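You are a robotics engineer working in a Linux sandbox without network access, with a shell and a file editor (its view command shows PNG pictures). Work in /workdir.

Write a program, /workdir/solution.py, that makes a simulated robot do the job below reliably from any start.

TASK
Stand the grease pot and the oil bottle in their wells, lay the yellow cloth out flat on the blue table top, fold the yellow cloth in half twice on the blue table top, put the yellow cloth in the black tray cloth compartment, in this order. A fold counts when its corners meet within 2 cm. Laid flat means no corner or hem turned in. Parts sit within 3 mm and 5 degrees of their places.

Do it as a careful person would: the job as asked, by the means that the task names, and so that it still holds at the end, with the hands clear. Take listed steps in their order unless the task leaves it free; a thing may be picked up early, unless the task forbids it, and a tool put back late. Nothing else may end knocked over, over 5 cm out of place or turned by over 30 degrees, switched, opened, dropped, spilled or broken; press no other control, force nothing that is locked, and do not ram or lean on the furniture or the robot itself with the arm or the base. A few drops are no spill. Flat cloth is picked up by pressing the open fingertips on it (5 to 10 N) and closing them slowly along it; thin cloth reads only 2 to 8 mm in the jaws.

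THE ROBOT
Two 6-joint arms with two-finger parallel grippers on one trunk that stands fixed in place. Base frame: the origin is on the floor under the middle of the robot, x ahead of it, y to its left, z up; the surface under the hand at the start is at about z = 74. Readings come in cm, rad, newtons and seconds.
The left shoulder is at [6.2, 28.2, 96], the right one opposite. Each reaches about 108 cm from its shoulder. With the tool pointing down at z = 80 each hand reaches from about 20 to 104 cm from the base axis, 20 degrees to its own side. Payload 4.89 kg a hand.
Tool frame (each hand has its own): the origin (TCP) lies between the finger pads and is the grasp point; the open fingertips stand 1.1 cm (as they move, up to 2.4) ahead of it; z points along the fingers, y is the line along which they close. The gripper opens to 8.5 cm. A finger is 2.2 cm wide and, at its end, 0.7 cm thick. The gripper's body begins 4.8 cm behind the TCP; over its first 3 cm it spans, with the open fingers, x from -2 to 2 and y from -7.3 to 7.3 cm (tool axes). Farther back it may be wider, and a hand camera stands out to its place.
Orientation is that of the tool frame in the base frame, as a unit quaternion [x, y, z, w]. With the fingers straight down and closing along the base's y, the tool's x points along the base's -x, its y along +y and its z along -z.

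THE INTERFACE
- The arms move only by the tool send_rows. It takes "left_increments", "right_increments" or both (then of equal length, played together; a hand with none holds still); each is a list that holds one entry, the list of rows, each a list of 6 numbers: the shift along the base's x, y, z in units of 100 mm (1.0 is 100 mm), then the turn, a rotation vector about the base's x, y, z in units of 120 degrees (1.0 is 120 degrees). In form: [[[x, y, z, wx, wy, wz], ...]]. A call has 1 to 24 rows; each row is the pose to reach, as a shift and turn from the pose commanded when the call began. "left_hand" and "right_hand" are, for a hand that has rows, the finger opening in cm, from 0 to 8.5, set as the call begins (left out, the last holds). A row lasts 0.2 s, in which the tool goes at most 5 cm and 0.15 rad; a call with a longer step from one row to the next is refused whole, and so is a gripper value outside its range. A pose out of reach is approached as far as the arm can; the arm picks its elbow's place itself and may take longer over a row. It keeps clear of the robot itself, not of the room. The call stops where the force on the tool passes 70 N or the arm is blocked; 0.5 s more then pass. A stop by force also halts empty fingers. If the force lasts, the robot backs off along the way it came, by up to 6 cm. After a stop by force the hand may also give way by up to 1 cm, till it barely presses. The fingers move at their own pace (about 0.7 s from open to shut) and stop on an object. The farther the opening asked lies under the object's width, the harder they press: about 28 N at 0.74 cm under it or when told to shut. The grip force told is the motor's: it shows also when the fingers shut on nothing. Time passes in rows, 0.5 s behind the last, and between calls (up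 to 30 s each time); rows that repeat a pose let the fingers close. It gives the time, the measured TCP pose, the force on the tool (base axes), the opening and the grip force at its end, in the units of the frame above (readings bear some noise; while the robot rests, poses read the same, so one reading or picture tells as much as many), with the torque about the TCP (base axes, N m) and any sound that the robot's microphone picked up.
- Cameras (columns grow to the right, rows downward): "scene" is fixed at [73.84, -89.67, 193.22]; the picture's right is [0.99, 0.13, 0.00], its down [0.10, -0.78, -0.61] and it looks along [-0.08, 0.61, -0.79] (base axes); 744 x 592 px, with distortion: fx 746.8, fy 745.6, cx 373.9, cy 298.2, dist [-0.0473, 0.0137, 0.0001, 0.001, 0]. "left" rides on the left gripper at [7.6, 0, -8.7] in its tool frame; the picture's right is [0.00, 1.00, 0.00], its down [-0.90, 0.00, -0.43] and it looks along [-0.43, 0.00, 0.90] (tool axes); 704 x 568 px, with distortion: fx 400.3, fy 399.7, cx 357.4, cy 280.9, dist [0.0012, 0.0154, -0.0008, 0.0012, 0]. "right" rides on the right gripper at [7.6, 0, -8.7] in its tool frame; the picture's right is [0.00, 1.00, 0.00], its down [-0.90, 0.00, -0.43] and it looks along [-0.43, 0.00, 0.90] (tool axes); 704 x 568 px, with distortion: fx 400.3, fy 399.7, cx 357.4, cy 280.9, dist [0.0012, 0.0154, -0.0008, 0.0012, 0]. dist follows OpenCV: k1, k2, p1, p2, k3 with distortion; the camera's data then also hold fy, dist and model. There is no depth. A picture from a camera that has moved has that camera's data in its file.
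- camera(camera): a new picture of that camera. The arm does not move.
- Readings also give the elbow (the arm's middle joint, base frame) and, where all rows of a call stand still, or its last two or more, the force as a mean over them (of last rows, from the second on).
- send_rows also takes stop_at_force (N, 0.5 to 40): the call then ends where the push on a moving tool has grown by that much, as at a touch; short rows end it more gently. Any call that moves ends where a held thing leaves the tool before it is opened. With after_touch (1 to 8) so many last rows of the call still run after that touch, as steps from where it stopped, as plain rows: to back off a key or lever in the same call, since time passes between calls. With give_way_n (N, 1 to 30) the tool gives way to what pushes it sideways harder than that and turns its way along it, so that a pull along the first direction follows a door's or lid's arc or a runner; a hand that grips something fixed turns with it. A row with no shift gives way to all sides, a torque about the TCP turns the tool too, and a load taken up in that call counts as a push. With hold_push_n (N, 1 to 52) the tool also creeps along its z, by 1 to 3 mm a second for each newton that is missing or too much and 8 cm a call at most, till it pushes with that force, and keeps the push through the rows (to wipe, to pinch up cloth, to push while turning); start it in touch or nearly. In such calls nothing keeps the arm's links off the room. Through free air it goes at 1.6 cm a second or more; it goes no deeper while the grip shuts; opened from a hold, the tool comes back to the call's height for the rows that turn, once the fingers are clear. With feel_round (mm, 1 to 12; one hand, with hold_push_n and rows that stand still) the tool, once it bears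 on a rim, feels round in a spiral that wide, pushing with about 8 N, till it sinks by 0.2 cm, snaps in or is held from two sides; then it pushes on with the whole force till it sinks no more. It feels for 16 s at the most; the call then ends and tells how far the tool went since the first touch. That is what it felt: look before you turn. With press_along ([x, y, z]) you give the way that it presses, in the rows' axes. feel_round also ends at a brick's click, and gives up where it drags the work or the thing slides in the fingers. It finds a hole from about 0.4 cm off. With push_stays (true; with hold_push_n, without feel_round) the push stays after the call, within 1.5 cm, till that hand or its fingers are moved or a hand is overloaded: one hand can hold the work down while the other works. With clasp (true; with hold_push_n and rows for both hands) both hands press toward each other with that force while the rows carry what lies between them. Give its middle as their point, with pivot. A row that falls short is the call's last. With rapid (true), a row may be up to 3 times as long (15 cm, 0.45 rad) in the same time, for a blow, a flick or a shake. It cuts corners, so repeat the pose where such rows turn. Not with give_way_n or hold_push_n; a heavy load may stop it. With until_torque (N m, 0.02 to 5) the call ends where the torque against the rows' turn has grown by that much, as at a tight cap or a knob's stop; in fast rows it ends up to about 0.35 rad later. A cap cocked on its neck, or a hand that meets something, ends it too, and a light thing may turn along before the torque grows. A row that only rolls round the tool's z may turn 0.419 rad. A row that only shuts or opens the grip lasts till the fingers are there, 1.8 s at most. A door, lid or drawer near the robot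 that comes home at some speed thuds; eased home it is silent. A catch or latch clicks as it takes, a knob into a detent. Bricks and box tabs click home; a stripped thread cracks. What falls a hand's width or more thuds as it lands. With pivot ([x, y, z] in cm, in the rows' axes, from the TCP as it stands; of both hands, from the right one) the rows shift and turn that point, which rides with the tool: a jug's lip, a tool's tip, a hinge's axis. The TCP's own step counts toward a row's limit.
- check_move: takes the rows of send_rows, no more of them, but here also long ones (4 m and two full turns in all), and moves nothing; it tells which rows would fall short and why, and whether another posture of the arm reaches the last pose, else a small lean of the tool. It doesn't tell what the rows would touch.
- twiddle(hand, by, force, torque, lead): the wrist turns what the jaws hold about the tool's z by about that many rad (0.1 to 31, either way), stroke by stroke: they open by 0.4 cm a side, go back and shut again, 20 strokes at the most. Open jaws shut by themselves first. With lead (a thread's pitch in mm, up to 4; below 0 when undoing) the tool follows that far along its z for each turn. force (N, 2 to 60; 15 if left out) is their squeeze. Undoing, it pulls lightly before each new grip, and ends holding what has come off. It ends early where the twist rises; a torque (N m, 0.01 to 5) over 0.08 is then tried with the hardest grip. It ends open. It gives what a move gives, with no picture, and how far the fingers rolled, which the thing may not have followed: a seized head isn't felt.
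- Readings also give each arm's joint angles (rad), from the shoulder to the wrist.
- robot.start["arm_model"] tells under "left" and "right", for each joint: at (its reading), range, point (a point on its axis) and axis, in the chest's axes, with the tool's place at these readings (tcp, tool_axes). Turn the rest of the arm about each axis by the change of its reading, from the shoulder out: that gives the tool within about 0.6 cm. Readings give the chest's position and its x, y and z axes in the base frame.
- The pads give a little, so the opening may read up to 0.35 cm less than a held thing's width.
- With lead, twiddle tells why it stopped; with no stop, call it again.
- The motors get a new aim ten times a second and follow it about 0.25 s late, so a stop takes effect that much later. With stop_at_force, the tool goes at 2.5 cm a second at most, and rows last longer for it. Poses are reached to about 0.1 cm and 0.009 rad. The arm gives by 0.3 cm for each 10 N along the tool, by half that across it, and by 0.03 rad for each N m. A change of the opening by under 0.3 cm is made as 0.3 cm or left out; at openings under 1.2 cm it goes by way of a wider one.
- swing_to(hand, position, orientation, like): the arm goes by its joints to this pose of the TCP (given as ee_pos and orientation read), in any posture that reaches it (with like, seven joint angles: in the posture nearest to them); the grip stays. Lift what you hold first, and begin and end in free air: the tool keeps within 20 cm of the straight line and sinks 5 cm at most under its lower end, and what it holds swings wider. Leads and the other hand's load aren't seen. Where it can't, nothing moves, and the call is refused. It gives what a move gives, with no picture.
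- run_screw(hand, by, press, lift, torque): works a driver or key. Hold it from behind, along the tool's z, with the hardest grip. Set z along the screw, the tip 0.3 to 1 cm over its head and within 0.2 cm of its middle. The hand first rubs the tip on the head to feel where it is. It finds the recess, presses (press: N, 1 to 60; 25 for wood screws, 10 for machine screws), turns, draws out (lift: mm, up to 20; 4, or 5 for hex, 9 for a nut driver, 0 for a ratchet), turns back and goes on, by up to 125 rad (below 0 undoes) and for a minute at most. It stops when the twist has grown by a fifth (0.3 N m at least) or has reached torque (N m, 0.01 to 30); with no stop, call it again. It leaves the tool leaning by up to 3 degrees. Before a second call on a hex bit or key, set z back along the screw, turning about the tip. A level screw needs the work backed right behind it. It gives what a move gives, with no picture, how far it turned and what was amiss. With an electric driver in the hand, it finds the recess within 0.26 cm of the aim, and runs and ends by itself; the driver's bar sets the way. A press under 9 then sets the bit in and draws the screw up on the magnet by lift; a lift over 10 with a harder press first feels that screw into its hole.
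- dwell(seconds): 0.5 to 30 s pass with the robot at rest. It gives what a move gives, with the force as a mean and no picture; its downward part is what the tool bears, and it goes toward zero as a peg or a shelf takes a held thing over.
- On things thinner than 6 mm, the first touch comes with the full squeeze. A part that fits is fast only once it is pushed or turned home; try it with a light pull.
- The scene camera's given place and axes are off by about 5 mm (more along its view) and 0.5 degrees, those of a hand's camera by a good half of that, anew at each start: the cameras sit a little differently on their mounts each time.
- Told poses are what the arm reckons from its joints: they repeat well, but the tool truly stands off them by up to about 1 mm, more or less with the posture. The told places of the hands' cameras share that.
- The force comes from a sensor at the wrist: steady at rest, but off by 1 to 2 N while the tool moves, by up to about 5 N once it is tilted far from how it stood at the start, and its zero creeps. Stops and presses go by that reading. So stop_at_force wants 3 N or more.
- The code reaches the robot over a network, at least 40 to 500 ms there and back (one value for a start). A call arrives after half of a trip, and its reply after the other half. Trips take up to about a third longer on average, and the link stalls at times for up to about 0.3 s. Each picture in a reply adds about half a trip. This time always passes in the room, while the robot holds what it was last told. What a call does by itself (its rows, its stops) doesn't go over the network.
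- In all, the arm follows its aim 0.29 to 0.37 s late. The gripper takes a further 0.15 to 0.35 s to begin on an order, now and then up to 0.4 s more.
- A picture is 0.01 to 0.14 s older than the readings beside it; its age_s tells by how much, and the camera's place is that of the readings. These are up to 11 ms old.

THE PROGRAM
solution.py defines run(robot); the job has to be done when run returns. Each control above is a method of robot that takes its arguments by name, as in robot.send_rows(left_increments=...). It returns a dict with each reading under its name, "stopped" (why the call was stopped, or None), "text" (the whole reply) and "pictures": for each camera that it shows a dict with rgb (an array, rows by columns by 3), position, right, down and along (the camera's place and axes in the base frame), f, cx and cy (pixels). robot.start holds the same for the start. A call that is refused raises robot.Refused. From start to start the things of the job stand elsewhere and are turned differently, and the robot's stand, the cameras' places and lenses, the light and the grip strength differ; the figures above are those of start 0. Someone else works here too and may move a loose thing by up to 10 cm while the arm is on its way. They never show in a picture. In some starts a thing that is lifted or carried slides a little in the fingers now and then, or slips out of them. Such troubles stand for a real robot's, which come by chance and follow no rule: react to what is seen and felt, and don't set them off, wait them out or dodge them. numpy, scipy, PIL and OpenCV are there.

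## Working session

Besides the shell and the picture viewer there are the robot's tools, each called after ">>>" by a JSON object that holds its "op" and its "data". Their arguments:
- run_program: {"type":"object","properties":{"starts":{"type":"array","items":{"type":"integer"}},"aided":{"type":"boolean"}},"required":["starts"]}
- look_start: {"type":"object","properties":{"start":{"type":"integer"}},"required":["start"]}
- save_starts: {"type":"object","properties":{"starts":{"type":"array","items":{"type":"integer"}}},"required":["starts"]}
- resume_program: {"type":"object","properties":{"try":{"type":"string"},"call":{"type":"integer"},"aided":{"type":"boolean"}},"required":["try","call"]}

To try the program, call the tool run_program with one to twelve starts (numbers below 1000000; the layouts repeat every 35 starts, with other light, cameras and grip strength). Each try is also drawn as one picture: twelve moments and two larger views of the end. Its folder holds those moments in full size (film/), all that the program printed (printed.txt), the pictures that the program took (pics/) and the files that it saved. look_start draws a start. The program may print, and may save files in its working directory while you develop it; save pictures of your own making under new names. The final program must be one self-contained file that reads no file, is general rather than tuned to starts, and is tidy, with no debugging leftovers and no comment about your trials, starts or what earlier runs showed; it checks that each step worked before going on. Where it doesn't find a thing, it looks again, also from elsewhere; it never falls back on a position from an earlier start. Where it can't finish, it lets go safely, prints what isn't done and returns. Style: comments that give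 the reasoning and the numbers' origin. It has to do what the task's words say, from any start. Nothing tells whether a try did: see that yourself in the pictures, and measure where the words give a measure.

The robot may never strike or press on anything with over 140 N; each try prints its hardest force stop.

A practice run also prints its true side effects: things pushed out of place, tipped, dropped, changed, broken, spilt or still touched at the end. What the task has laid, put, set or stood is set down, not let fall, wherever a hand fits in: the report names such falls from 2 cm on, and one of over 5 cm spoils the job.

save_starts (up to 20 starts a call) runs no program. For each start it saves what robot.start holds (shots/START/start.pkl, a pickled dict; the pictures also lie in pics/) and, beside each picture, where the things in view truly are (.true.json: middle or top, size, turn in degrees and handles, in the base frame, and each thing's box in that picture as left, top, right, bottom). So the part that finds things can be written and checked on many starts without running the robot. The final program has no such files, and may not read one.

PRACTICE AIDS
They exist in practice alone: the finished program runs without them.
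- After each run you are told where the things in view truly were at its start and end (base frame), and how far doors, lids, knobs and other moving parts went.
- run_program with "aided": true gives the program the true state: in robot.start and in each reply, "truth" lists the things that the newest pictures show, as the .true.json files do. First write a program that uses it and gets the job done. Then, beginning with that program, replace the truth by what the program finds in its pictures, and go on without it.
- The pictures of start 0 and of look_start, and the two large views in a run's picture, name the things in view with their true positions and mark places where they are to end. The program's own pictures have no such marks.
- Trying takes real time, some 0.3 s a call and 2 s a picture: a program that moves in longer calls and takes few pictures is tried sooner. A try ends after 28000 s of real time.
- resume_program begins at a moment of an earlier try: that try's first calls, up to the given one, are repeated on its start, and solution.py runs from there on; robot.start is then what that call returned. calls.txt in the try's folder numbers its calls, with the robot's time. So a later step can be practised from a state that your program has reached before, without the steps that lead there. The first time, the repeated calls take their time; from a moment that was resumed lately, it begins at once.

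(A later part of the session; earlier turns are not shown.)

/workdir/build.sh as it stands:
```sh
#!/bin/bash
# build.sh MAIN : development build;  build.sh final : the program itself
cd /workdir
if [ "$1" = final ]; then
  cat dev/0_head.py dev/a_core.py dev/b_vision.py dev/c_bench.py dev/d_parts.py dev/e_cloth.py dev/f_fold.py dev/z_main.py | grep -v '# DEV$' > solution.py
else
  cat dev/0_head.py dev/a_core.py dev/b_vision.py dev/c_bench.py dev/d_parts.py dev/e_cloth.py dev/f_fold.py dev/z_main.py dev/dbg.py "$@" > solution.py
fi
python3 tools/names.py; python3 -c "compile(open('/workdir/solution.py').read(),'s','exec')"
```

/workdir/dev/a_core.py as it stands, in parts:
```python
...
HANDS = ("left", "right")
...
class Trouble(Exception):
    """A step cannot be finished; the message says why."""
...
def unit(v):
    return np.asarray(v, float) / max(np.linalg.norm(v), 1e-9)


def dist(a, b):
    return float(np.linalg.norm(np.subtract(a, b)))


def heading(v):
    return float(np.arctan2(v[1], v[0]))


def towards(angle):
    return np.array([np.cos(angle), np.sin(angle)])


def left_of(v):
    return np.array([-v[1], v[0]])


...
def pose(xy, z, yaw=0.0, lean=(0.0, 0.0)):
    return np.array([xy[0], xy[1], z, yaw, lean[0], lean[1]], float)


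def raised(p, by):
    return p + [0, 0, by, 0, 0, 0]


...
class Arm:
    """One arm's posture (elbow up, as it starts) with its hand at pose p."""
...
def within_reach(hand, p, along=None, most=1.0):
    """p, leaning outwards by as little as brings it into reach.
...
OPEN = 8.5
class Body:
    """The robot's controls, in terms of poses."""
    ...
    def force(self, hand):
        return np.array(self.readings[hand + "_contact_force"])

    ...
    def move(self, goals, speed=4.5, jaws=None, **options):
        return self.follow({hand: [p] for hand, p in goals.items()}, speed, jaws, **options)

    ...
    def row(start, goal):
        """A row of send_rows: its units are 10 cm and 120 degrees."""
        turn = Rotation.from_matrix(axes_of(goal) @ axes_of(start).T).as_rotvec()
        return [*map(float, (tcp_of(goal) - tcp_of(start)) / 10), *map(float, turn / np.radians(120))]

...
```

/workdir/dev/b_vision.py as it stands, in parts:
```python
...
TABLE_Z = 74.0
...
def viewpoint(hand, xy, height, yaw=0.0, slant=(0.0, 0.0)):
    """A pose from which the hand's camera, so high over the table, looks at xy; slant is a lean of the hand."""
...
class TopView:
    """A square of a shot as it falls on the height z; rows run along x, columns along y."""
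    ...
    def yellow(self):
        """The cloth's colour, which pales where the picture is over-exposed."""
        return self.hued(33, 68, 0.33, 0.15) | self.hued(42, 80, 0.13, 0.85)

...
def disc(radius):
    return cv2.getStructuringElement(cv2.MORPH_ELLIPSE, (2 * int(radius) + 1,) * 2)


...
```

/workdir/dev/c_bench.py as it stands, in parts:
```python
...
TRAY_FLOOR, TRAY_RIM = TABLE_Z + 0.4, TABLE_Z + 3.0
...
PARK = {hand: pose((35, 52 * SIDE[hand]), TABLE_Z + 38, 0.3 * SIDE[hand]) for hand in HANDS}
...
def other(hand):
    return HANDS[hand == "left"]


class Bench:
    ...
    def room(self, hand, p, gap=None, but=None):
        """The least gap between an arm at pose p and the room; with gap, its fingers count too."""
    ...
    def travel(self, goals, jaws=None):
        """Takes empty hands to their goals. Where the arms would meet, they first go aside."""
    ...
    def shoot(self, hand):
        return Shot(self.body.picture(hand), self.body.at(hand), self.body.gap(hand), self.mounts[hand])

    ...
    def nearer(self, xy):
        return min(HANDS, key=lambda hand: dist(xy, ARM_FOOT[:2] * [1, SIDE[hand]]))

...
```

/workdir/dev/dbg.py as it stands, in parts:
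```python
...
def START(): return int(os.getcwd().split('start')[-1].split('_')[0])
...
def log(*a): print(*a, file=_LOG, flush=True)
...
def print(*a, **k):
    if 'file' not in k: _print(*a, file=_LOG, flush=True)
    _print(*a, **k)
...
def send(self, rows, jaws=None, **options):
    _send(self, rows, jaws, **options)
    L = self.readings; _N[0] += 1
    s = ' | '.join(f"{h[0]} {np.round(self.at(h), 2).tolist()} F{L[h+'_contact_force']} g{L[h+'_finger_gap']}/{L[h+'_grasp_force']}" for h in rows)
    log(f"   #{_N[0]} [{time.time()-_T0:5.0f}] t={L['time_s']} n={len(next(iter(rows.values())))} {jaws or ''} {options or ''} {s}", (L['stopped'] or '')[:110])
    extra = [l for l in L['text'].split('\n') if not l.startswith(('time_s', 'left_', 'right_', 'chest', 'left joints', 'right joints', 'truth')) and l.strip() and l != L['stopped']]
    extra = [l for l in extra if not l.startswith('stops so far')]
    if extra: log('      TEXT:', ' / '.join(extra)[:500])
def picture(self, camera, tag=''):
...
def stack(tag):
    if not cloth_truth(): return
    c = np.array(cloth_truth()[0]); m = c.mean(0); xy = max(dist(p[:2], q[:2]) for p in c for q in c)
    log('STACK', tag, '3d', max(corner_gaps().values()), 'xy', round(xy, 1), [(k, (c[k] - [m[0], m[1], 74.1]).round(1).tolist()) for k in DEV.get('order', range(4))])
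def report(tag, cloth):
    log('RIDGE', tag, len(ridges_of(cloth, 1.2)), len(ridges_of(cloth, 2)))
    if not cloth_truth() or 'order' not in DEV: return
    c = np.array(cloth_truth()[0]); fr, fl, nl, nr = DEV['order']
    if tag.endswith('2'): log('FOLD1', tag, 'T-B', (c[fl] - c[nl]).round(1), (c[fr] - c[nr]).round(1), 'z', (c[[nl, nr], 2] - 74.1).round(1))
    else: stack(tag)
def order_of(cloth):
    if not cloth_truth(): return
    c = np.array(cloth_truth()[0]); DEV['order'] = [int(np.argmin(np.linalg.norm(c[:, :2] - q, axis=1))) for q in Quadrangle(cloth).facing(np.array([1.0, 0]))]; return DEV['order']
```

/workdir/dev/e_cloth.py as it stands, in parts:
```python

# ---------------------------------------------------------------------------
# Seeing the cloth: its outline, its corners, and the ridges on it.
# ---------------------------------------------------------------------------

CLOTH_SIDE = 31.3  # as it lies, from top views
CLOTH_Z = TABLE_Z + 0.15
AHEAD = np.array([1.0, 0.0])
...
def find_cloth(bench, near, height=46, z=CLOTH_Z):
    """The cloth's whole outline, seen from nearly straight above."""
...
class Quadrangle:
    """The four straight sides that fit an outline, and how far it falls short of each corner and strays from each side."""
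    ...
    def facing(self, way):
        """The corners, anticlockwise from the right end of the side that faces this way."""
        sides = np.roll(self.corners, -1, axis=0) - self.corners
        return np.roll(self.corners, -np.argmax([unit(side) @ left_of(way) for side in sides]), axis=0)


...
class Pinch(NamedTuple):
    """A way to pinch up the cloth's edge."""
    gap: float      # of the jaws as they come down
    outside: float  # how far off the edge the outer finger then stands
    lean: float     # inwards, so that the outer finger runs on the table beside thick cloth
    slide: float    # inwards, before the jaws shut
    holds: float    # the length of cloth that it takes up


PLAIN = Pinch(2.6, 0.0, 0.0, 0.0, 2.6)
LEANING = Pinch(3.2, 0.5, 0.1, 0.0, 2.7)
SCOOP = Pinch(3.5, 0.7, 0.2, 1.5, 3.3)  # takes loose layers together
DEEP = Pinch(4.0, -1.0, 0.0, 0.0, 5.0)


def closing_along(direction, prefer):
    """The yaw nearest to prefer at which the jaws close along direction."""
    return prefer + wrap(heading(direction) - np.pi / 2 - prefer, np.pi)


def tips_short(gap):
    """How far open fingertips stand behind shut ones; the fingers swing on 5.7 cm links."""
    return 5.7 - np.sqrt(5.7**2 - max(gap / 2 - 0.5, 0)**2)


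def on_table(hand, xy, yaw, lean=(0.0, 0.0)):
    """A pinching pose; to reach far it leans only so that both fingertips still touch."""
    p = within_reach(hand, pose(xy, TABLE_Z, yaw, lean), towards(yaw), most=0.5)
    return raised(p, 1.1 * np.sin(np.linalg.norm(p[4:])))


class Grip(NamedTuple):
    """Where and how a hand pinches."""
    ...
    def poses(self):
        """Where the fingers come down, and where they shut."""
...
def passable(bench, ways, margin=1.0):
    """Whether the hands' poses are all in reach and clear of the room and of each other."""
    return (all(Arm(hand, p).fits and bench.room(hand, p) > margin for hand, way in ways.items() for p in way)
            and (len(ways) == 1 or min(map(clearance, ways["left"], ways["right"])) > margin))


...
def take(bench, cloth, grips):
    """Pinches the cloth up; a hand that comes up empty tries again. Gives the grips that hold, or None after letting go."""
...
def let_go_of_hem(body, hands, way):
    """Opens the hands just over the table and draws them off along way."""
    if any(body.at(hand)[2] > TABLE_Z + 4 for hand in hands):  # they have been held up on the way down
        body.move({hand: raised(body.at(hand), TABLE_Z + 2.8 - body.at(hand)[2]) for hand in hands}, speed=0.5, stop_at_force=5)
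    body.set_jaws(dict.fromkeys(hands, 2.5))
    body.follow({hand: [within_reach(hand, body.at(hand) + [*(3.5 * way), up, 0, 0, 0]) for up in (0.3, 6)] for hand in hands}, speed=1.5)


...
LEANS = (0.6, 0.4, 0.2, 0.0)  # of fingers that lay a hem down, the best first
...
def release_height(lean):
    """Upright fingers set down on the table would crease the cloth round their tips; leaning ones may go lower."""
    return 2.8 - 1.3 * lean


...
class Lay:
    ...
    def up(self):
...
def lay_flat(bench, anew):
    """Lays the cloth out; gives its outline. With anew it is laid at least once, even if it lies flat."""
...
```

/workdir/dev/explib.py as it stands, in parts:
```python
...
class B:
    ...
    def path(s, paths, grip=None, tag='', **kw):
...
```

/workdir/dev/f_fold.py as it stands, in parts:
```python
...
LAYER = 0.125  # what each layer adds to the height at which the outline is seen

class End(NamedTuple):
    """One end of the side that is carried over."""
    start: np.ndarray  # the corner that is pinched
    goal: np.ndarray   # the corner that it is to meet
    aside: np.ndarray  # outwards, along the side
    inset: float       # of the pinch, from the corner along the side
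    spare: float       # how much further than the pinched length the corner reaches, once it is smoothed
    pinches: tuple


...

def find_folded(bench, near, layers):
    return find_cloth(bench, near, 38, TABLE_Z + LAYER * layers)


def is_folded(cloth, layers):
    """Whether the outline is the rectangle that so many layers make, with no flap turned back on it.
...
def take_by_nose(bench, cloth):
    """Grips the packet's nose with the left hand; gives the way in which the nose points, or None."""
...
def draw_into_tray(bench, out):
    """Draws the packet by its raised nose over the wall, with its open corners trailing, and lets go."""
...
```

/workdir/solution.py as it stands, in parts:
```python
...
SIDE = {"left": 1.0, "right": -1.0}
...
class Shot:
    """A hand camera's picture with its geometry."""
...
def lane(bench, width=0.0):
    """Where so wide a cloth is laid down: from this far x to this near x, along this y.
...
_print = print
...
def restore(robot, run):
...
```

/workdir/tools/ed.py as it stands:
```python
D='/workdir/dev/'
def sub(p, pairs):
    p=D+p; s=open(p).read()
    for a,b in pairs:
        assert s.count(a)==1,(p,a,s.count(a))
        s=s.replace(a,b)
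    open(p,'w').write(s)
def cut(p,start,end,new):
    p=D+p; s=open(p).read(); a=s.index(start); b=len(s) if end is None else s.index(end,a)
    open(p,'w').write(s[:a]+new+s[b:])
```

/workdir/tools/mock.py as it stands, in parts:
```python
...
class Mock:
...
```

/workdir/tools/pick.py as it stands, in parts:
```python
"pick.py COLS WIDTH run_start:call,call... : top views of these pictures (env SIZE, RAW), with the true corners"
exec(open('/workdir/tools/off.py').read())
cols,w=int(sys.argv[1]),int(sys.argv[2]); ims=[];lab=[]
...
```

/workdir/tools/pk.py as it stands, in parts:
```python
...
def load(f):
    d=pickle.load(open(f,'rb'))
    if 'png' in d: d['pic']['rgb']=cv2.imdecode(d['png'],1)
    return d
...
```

View /workdir/tmp/m.jpg

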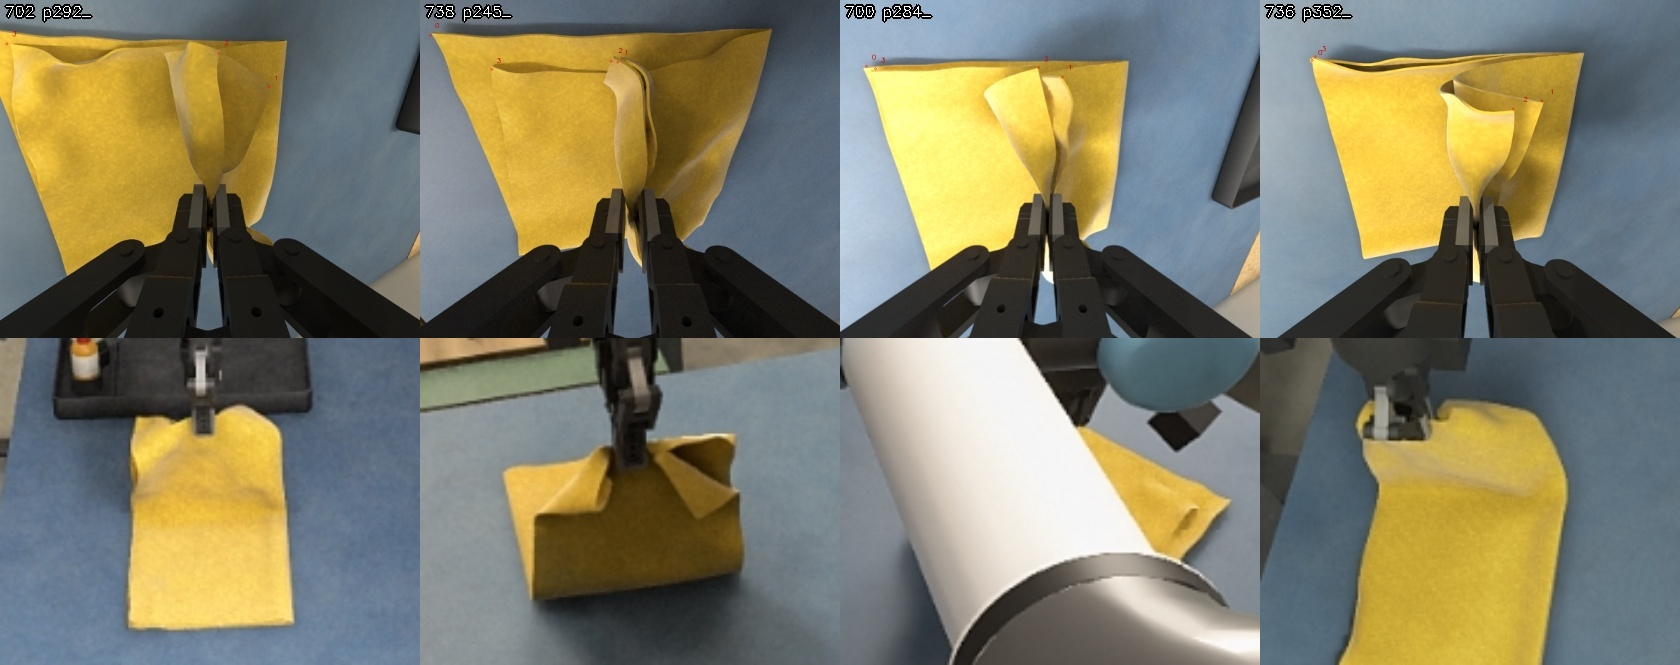

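```bash
cd /workdir && python3 - <<'EOF'
exec(open('tools/ed.py').read())
sub('e_cloth.py',[
("""    holds: float    # the length of cloth that it takes up


PLAIN = Pinch(2.6, 0.0, 0.0, 0.0, 2.6)
LEANING = Pinch(3.2, 0.5, 0.1, 0.0, 2.7)
SCOOP = Pinch(3.5, 0.7, 0.2, 1.5, 3.3)  # takes loose layers together
DEEP = Pinch(4.0, -1.0, 0.0, 0.0, 5.0)
""","""
    def holds(self):
        \"\"\"The length of cloth that it takes up.\"\"\"
        return self.gap - self.outside + self.slide


PLAIN = Pinch(2.6, 0.0, 0.0, 0.0)
LEANING = Pinch(3.2, 0.5, 0.1, 0.0)
SCOOP = Pinch(3.5, 0.7, 0.08, 1.5)  # takes loose layers together
DEEP = Pinch(4.0, -1.0, 0.0, 0.0)
"""),
("""

# ---------------------------------------------------------------------------
# Laying the cloth out.""",'''

def press_down(bench, edge, out, stroke=4.6, bend=0.0):
    """Rolls a turned-up hem outwards, up to edge, and presses it flat.

    A finger that rubbed on the cloth would drag the top layer off the others. So the inner finger pins
    the cloth while the outer one opens just over it; only then does the hand tip forward onto the hem.
    """
    body, narrow = bench.body, 1.4
    wide = narrow + stroke
    pin = edge - (0.9 + wide) * out

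    def at(hand, yaw, gap, over):
        """The pose with the inner finger on its place and the outer one so far over the cloth."""
        lean, short = over / (gap + 0.7), tips_short(gap)
        p = on_table(hand, pin + (gap / 2 + short * lean) * out, yaw)
        return p + [0, 0, (gap / 2 + 0.7) * lean - short, 0, *(lean * out)]

    def change(gap, over, push):
        shift = at(hand, yaw, gap, over) - at(hand, yaw, *state)
        state[:] = gap, over
        now = body.at(hand)
        body.send({hand: [body.row(now, now + shift)] * 3}, {hand: gap}, hold_push_n=push)

    choices = [(hand, closing_along(out, turn)) for hand in HANDS for turn in (-1.6, 1.6)]
    choices = [(hand, yaw) for hand, yaw in choices if all(
        Arm(hand, at(hand, yaw, *state)).fits and bench.room(hand, raised(at(hand, yaw, *state), 0.5), state[0]) > 0
        for state in ((narrow, 0.5), (wide, 0)))]
    log('PRESS', len(choices))  # DEV
    if not choices:
        return
    hand, yaw = min(choices, key=lambda choice: 10 * np.linalg.norm(at(*choice, wide, 0)[4:]) + 0.1 * abs(choice[1])
                    + Arm(choice[0], at(*choice, wide, 0)).stretch / 100)
    state = [narrow, 0.5]
    bench.travel({hand: raised(at(hand, yaw, *state), 3), other(hand): PARK[other(hand)]}, {hand: narrow})
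    body.move({hand: raised(at(hand, yaw, *state), -1)}, speed=0.5, stop_at_force=4)
    for gap in np.linspace(narrow, wide, int(stroke / 1.5) + 1)[1:]:
        change(gap, 0.5, 4)
    change(wide, -0.1, 7)
    body.picture(hand, 'pressed'); stack('pressed')  # DEV
    body.move({hand: raised(body.at(hand), 5)}, speed=2)
    return hand


# ---------------------------------------------------------------------------
# Laying the cloth out.'''),
])
cut('f_fold.py','class End(NamedTuple):','def find_folded','''class Carry(NamedTuple):
    """One place on the side that is carried over."""
    start: np.ndarray   # where the edge is pinched
    goal: np.ndarray    # where that place is to lie
    corner: np.ndarray  # next to the goal; the hand looks at it on the way
    aside: np.ndarray   # along the side, towards that corner
    pinches: tuple


class Fold(NamedTuple):
    carries: dict  # by hand
    grips: dict
    way: np.ndarray
    lean: float    # of the fingers as they let go

    def releases(self, shifts=None):
        """Where the hands let go, if the goals have moved by shifts."""
        places, starts = [], [grip.poses()[1][:2] for grip in self.grips.values()]
        for (hand, carry), start in zip(self.carries.items(), starts):
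            places.append(carry.goal + ((start - carry.start) @ carry.aside) * carry.aside
                          - self.grips[hand].pinches[0].holds() * self.way + (shifts[hand] if shifts else 0))
        # A hem that is pulled taut between two hands would spring back when let go.
        excess = max(dist(places[0], places[-1]) - dist(starts[0], starts[-1]) + 0.1, 0) * unit(places[-1] - places[0])
        return dict(zip(self.carries, (places[0] + excess / 2, places[-1] - excess / 2)))

    def arcs(self, shifts=None):
        """The poses from grip to release. The cloth hangs straight under the fingers, so that it drags nothing along."""
        arcs, low = {}, release_height(self.lean)
        for hand, release in self.releases(shifts).items():
            grip = self.grips[hand].poses()[1]
            top = dist(grip[:2], release) / 2 - 1.5
            stations = [(0.02, 1.8, 0), (0.2, 0.45 * top, 0), (0.46, top, 0), (0.55, top - 0.5, 0.2),
                        (0.8, low + 0.4 * (top - low), 0.8), (0.88, low + 0.24 * (top - low), 0.9), (1, low, 1)]
            arcs[hand] = [within_reach(hand, pose(grip[:2] + share * (release - grip[:2]), TABLE_Z + z, grip[3],
                                                  -leaning * self.lean * self.way)) for share, z, leaning in stations]
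        return arcs


def plan_fold(bench, carries):
    """Which hand takes which place, and how. Leaning at the pinch is bad, and leaning at the release is good."""
    way, plans = unit(sum(carry.goal - carry.start for carry in carries)), []
    for hands, turns, lean in itertools.product(itertools.permutations(HANDS, len(carries)),
                                                itertools.product((-1, 0, 1), repeat=len(carries)), LEANS):
        grips = {hand: Grip(hand, carry.start, way, -carry.aside, closing_along(way, turn * np.pi), carry.pinches)
                 for hand, carry, turn in zip(hands, carries, turns)}
        fold = Fold(dict(zip(hands, carries)), grips, way, lean)
        if passable(bench, {hand: grip.poses() for hand, grip in grips.items()}, 0) and passable(bench, fold.arcs(), 0.5):
            plans.append((sum(6 * abs(grip.poses()[0][4:] @ grip.along) + fold.arcs()[hand][-1][4:] @ way
                              + (towards(grip.yaw) @ grip.along < 0) for hand, grip in grips.items()), fold))
    if not plans:
        raise Trouble("the cloth lies out of reach for folding")
    fold = min(plans, key=lambda plan: plan[0])[1]
    log('FOLD plan', list(fold.grips), fold.lean, [g.poses()[0][3:].round(2).tolist() for g in fold.grips.values()], [a[-1][4:].round(2).tolist() for a in fold.arcs().values()])  # DEV
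    return fold


def shift_of(bench, hand, carry, way):
    """How far the goal has moved (the pinch drags the cloth along), from the two hems at its corner; 0 for a hidden one."""
    view = TopView(bench.shoot(hand), carry.corner, 14, CLOTH_Z + 0.1, 20)
    cloth = cv2.morphologyEx(view.yellow().astype(np.uint8), cv2.MORPH_OPEN, disc(2))
    rim = (cloth > cv2.erode(cloth, disc(1))) & (cv2.erode(view.seen.astype(np.uint8), disc(4)) > 0)
    axes = np.array([way, carry.aside])
    offsets, shift = (view.places[rim] - carry.corner) @ axes.T, np.zeros(2)
    for k in (0, 1, 0):
        hem = offsets[(np.abs(offsets[:, k]) < 2.5) & (np.abs(offsets[:, 1 - k] - shift[1 - k] + 2.8) < 1.5), k]
        if len(hem) > view.scale:
            shift[k] = np.median(hem)
    log('SHIFT', hand, shift.round(2))  # DEV
    return shift @ axes


def carry_over(bench, fold):
    body = bench.body
    body.carry({hand: poses[:-1] for hand, poses in fold.arcs().items()}, speed=1.5)
    arcs = fold.arcs({hand: shift_of(bench, hand, carry, fold.way) for hand, carry in fold.carries.items()})
    body.carry({hand: poses[-1:] for hand, poses in arcs.items()}, speed=1)
    log('HELD', [(body.gap(h), body.force(h).round(1).tolist()) for h in fold.grips])  # DEV
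    let_go_of_hem(body, list(fold.grips), fold.way)


''')
EOF
cat > dev/t_one.py <<'EOF'
class Late(Exception): pass
_send2 = Body.send
def send2(self, *a, **k):
    if time.time() - _T0 > LIMIT: raise Late()
    _send2(self, *a, **k)
Body.send = send2
LIMIT = 1350
SMALL = Pinch(3.2, 0.6, 0.08, 0.7)
def corner_shots(bench, corner, out, tag):
    for aside in (0, 9):
        hand = bench.nearer(corner)
        bench.travel({hand: viewpoint(hand, corner + aside * out, 20, heading(-out)), other(hand): PARK[other(hand)]}, {hand: OPEN})
        bench.body.picture(hand, f'corner-{tag}-{aside}')
def corner_of(cloth, way, k):
    c = Quadrangle(cloth).facing(way); return c[k], unit(unit(c[k] - c[k - 1]) + unit(c[k] - c[(k + 1) % 4]))
def see_to_cloth(bench, undone):
    v = STARTS.index(START()); scoop = (SCOOP, SMALL)[v % 2]; share = (0.5, 0.535)[v // 2 % 2]; log('VAR', scoop, share)
    cloth = lay_flat(bench, False); log('FLAT DONE'); order_of(cloth); body = bench.body
    way = -AHEAD; single = (PLAIN, LEANING, SCOOP)
    rg, lg, left, right = Quadrangle(cloth).facing(way); aside = unit(right + rg - left - lg)
    fold = plan_fold(bench, [Carry(right - 1.3 * aside, rg - 1.3 * aside, rg, aside, single), Carry(left + 1.3 * aside, lg + 1.3 * aside, lg, -aside, single)])
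    grips = take(bench, cloth, fold.grips)
    carry_over(bench, fold._replace(grips=grips))
    cloth = find_folded(bench, (cloth.middle + (rg + lg) / 2) / 2, 2); report('carried2', cloth)
    right, left = Quadrangle(cloth).facing(way)[:2]; along = unit(left - right)
    for place in (1.05, dist(left, right) - 1.05): (smooth if v < 6 else press_down)(bench, right + place * along, fold.way)
    cloth = find_folded(bench, cloth.middle, 2); report('smoothed2', cloth)
    for k in (0, 1): corner_shots(bench, *corner_of(cloth, way, k), f'two{k}')
    way = -left_of(AHEAD)
    rg, lg, left, right = Quadrangle(cloth).facing(way); aside = unit(right + rg - left - lg)
    fold = plan_fold(bench, [Carry(right + share * (left - right), rg + share * (lg - rg) - 0.3 * way, rg, aside, (scoop,) * 3)])
    hand = list(fold.grips)[0]; bench.travel({other(hand): PARK[other(hand)]})
    grips = take(bench, cloth, fold.grips)
    carry_over(bench, fold._replace(grips=grips))
    cloth = find_folded(bench, (cloth.middle + (rg + lg) / 2) / 2, 4); report('carried4', cloth); is_folded(cloth, 4)
    rg, lg = Quadrangle(cloth).facing(way)[:2]
    hand = press_down(bench, rg + share * (lg - rg), fold.way)
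    cloth = find_folded(bench, cloth.middle, 4); report('smoothed4', cloth); is_folded(cloth, 4)
    corner_shots(bench, *corner_of(cloth, way, 0), 'four')
    out = take_by_nose(bench, cloth)
    draw_into_tray(bench, out)
    cloth = find_cloth(bench, bench.tray.origin, 38, TRAY_FLOOR + 4 * LAYER); stack('drawn'); is_folded(cloth, 4)
    corner_shots(bench, *corner_of(cloth, way, 0), 'tray')
    raise Late()
STARTS = [700, 702, 703, 704, 711, 735, 737, 738, 739, 746, 772, 781]
_run = run
def run(robot):
    try: _run(robot)
    except Late: pass
    except Exception:
        import traceback; log(traceback.format_exc()); print('EXC')
EOF
./build.sh dev/t_one.py; cat tools/mock.py | head -40
```

```text
undefined ['End']
unused ['_picture', 'restore', 'stage']
"kinematic stand-in for the robot, to catch plain bugs"
import sys, pickle, numpy as np, runpy, os, copy
from scipy.spatial.transform import Rotation as R
class Refused(Exception): pass
class Mock:
    Refused = Refused
    def __init__(s, n):
        s.start = pickle.load(open(f'/workdir/shots/{n}/start.pkl', 'rb'))
        import json, glob
        s.start['truth'] = [t for f in glob.glob(f'/workdir/shots/{n}/pics/*.true.json') for t in json.load(open(f))['things']]
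        for t in s.start['truth']:
            if t['name'] == 'yellow cloth': s.cl = t
        s.r = {k: v for k, v in s.start.items() if k not in ('pictures', 'truth')}; s.n = 0
    def send_rows(s, **k):
        s.r = copy.deepcopy(s.r); s.r['stopped'] = None; s.r['text'] = ''; s.n += 1
        for h in ('left', 'right'):
            if h + '_increments' in k:
                rows = np.array(k[h + '_increments'][0]); assert 1 <= len(rows) <= 24
                d = np.diff(np.vstack([np.zeros(6), rows]), axis=0)
                assert np.linalg.norm(d[:, :3], axis=1).max() <= 0.5, 'long row'
                q = R.from_rotvec(np.vstack([np.zeros(3), rows[:, 3:]]) * np.radians(120))
                assert (q[1:] * q[:-1].inv()).magnitude().max() <= 0.15, 'long turn'
                s.r[h + '_ee_pos'] = list(np.array(s.r[h + '_ee_pos']) + rows[-1, :3] * 10)
                s.r[h + '_orientation'] = list((q[-1] * R.from_quat(s.r[h + '_orientation'])).as_quat())
                if h + '_hand' in k: s.r[h + '_finger_gap'] = max(k[h + '_hand'], 0.2)
        if s.n > 12: s.cl['lies_open'] = 1; s.cl['own_corners'] = [[75, -28, 74.1], [75, 3, 74.1], [44, 3.1, 74.1], [44, -28.1, 74.1]]
        return s.r
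    def camera(s, camera): return dict(pictures=s.start['pictures'], truth=s.start['truth'])
    def dwell(s, seconds): return s.r
n = int(sys.argv[1]); os.makedirs(f'/workdir/tmp/mock_start{n}', exist_ok=True); os.chdir(f'/workdir/tmp/mock_start{n}')
runpy.run_path('/workdir/solution.py')['run'](Mock(n % 35)); print('mock ok')
```

```bash
cd /workdir && cat > tools/dry.py <<'EOF'
"dry: the build's names, with a kinematic robot and a saved bench"
import sys, os, pickle, glob, copy, numpy as np
sys.path.insert(0,'/workdir/tools'); from pk import load
os.makedirs('/workdir/tmp/dry_start700', exist_ok=True); os.chdir('/workdir/tmp/dry_start700')
src=open('/workdir/tools/mock.py').read(); exec(src[:src.index('n = int(sys.argv[1])')])
exec(compile(open('/workdir/solution.py').read(),'solution.py','exec'))
np.set_printoptions(precision=2,suppress=True,linewidth=200)
def dry(run): return restore(Mock(0), run)
def saved(f):
    d=load(f); r=type('R',(),{})(); r.start=d['reply']; b=Body(r); h='left' if '_left_' in os.path.basename(f) else 'right'
    s=Shot(d['pic'],b.at(h),b.gap(h),d['mount']); s.truth={t['name']:t for t in d.get('truth') or []}; s.hand=h; return s
EOF
cat > tmp/d1.py <<'EOF'
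exec(open('/workdir/tools/dry.py').read())
for run in ('063_start738','063_start702','055_start724','055_start733','055_start725'):
    bench=dry(run); far,near,y=lane(bench); x=near-2
    rg,lg,left,right=map(np.array,([x,y-15.6],[x+15.6,y-15.6],[x+15.6,y+15.6],[x,y+15.6])); aside=np.array([-1.,0]); way=np.array([0,-1.])
    t=time.time(); fold=plan_fold(bench,[Carry((right+left)/2,(rg+lg)/2,rg,aside,(SCOOP,)*3)])
    _print(run,list(fold.grips),[a[-1] for a in fold.arcs().values()],round(time.time()-t,1))
    press_down(bench,(rg+lg)/2,way)
    rg,lg,left,right=map(np.array,([x,y-15.6],[x,y+15.6],[x+31.3,y+15.6],[x+31.3,y-15.6])); aside=np.array([0,-1.])
    t=time.time(); fold=plan_fold(bench,[Carry(right-1.3*aside,rg-1.3*aside,rg,aside,(PLAIN,)),Carry(left+1.3*aside,lg+1.3*aside,lg,-aside,(PLAIN,))])
    _print('   ',list(fold.grips),[a[-1] for a in fold.arcs().values()],round(time.time()-t,1))
    corner_shots(bench,rg,unit([-1,-1]),'x'); corner_shots(bench,lg,unit([-1,1]),'x')
for f in sorted(glob.glob('/workdir/runs/063*/p*shift_of*'))[:14]:
    s=saved(f); c=np.array(s.truth['yellow cloth']['own_corners']); low=c[c[:,2]<77]; k=np.argmin(np.linalg.norm(low[:,:2]-s.place[:2],axis=1)); goal=low[k,:2]
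    second=abs(np.diff(low[:,1]))[0]<10
    way,aside=(np.array([0,-1.]),np.array([-1.,0])) if second else (np.array([-1.,0]),np.array([0,SIDE[s.hand]]))
    bench.shoot=lambda h:s
    _print(f[18:32],second,shift_of(bench,s.hand,Carry(0,0,goal+[0.7,0.5],aside,0),way)+[0.7,0.5],low[k,2])
EOF
python3 tmp/d1.py && grep -A12 -m1 PRESS tmp/dry_start700/log.txt | cut -c1-150
```

```text
063_start738 ['right'] [array([ 51.8 , -31.72,  76.02,   0.  ,   0.  ,   0.6 ])] 0.1
    ['right', 'left'] [array([ 46.6 , -34.67,  76.54,   1.57,   0.2 ,   0.  ]), array([46.6 , -6.17, 76.54, -1.57,  0.2 , -0.  ])] 0.3
063_start702 ['right'] [array([ 51.8 , -21.97,  76.02,   0.  ,   0.  ,   0.6 ])] 0.1
    ['right', 'left'] [array([ 46.6 , -24.92,  76.28,   1.57,   0.4 ,   0.  ]), array([46.6 ,  3.58, 76.28, -1.57,  0.4 , -0.  ])] 0.3
055_start724 ['right'] [array([ 53.55, -51.87,  76.02,   0.  ,   0.  ,   0.6 ])] 0.1
    ['right', 'left'] [array([ 48.35, -54.82,  76.28,   1.57,   0.4 ,  -0.  ]), array([ 48.35, -27.32,  76.28,  -1.57,   0.4 ,  -0.  ])] 0.5
055_start733 ['right'] [array([ 58.3 , -18.43,  76.02,   0.  ,   0.  ,   0.6 ])] 0.1
    ['right', 'left'] [array([ 53.1 , -21.38,  76.02,   1.57,   0.6 ,   0.  ]), array([53.1 ,  7.12, 76.02, -1.57,  0.6 , -0.  ])] 0.4
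055_start725 ['right'] [array([ 51.8 , -51.81,  76.02,   0.  ,   0.  ,   0.6 ])] 0.2
    ['right', 'left'] [array([ 46.6 , -54.76,  76.54,   1.57,   0.2 ,  -0.  ]), array([ 46.6 , -27.26,  76.54,  -1.57,   0.2 ,  -0.  ])] 0.4
start700/p232_ False [-0.25 -0.05] 74.9
start700/p233_ False [-0.15  0.1 ] 74.5
start700/p284_ True [-0.1  -0.55] 75.1
start701/p304_ False [0.43 0.35] 74.1
start701/p305_ False [-0.4   0.05] 74.1
start702/p240_ False [-0.15  0.15] 74.1
start702/p241_ False [-0.25 -0.25] 75.5
start702/p292_ True [-0.3  -1.17] 74.7
start703/p298_ False [-0.15  0.3 ] 75.0
start703/p299_ False [-0.37  0.15] 74.8
start703/p350_ True [ 0.9  -0.25] 75.2
start711/p172_ False [-0.3  0.2] 74.2
start711/p173_ False [-0.32 -0.1 ] 75.4
start711/p194_ True [-1.18 -0.25] 74.3
PRESS 1
   #1 [    0] t=0.0 n=14 {'left': 1.4}  l [58.48, -3.76, 94.97, -1.76, 0.0, -0.13] F[0.0, 0.0, 0.0] g1.4/0.1 | r [43.03, -36.78, 108.87, -0.17, 0.0, 0
   #2 [    0] t=0.0 n=13 {'left': 1.4}  l [51.8, -29.82, 77.33, -3.14, -0.0, -0.24] F[0.0, 0.0, 0.0] g1.4/0.1 | r [35.0, -52.0, 112.0, -0.3, 0.0, 0.0]
   #3 [    0] t=0.0 n=9  {'stop_at_force': 4} l [51.8, -29.82, 73.33, -3.14, -0.0, -0.24] F[0.0, 0.0, 0.0] g1.4/0.1 
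   #4 [    0] t=0.0 n=3 {'left': np.float64(2.933333333333333)} {'hold_push_n': 4} l [51.8, -30.6, 73.22, -3.14, -0.0, -0.14] F[0.0, 0.0, 0.0] g2.9333
   #5 [    0] t=0.0 n=3 {'left': np.float64(4.466666666666667)} {'hold_push_n': 4} l [51.8, -31.38, 73.01, -3.14, -0.0, -0.1] F[0.0, 0.0, 0.0] g4.4666
   #6 [    0] t=0.0 n=3 {'left': np.float64(6.0)} {'hold_push_n': 4} l [51.8, -32.17, 72.7, -3.14, -0.0, -0.07] F[0.0, 0.0, 0.0] g6.0/0.1 
   #7 [    0] t=0.0 n=3 {'left': 6.0} {'hold_push_n': 7} l [51.8, -32.11, 72.37, -3.14, -0.0, 0.01] F[0.0, 0.0, 0.0] g6.0/0.1 
   #8 PIC left pressed ([[68.7, -2.6, 74.4], [59.7, 1.5, 74.1], [52.6, 11.4, 75.2], [59.2, -12.0, 74.1]], 0.3, 80.8)
STACK pressed 3d 24.3 xy 24.3 [(0, [8.7, -2.2, 0.3]), (1, [-0.3, 1.9, 0.0]), (2, [-7.4, 11.8, 1.1]), (3, [-0.8, -11.6, 0.0])]
   #9 [    0] t=0.0 n=3   l [51.8, -32.11, 77.37, -3.14, -0.0, 0.01] F[0.0, 0.0, 0.0] g6.0/0.1 
FOLD plan ['right', 'left'] 0.2 [[1.57, 0.0, 0.0], [-1.57, 0.0, 0.0]] [[0.2, 0.0], [0.2, -0.0]]
   #10 [    0] t=0.0 n=15 {'right': 8.5}  r [40.41, -43.26, 99.6, 0.22, 0.0, 0.0] F[0.0, 0.0, 0.0] g8.5/0.1 | l [43.79, 8.01, 98.4, -1.5, -0.0, 0.01] 
```

```bash
cd /workdir && sed -i 's/for turn in (-1.6, 1.6)\]/for turn in (-1.5, 1.5)]/' dev/e_cloth.py && ./build.sh dev/t_one.py
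```

```text
undefined ['End']
unused ['_picture', 'restore', 'stage']
```

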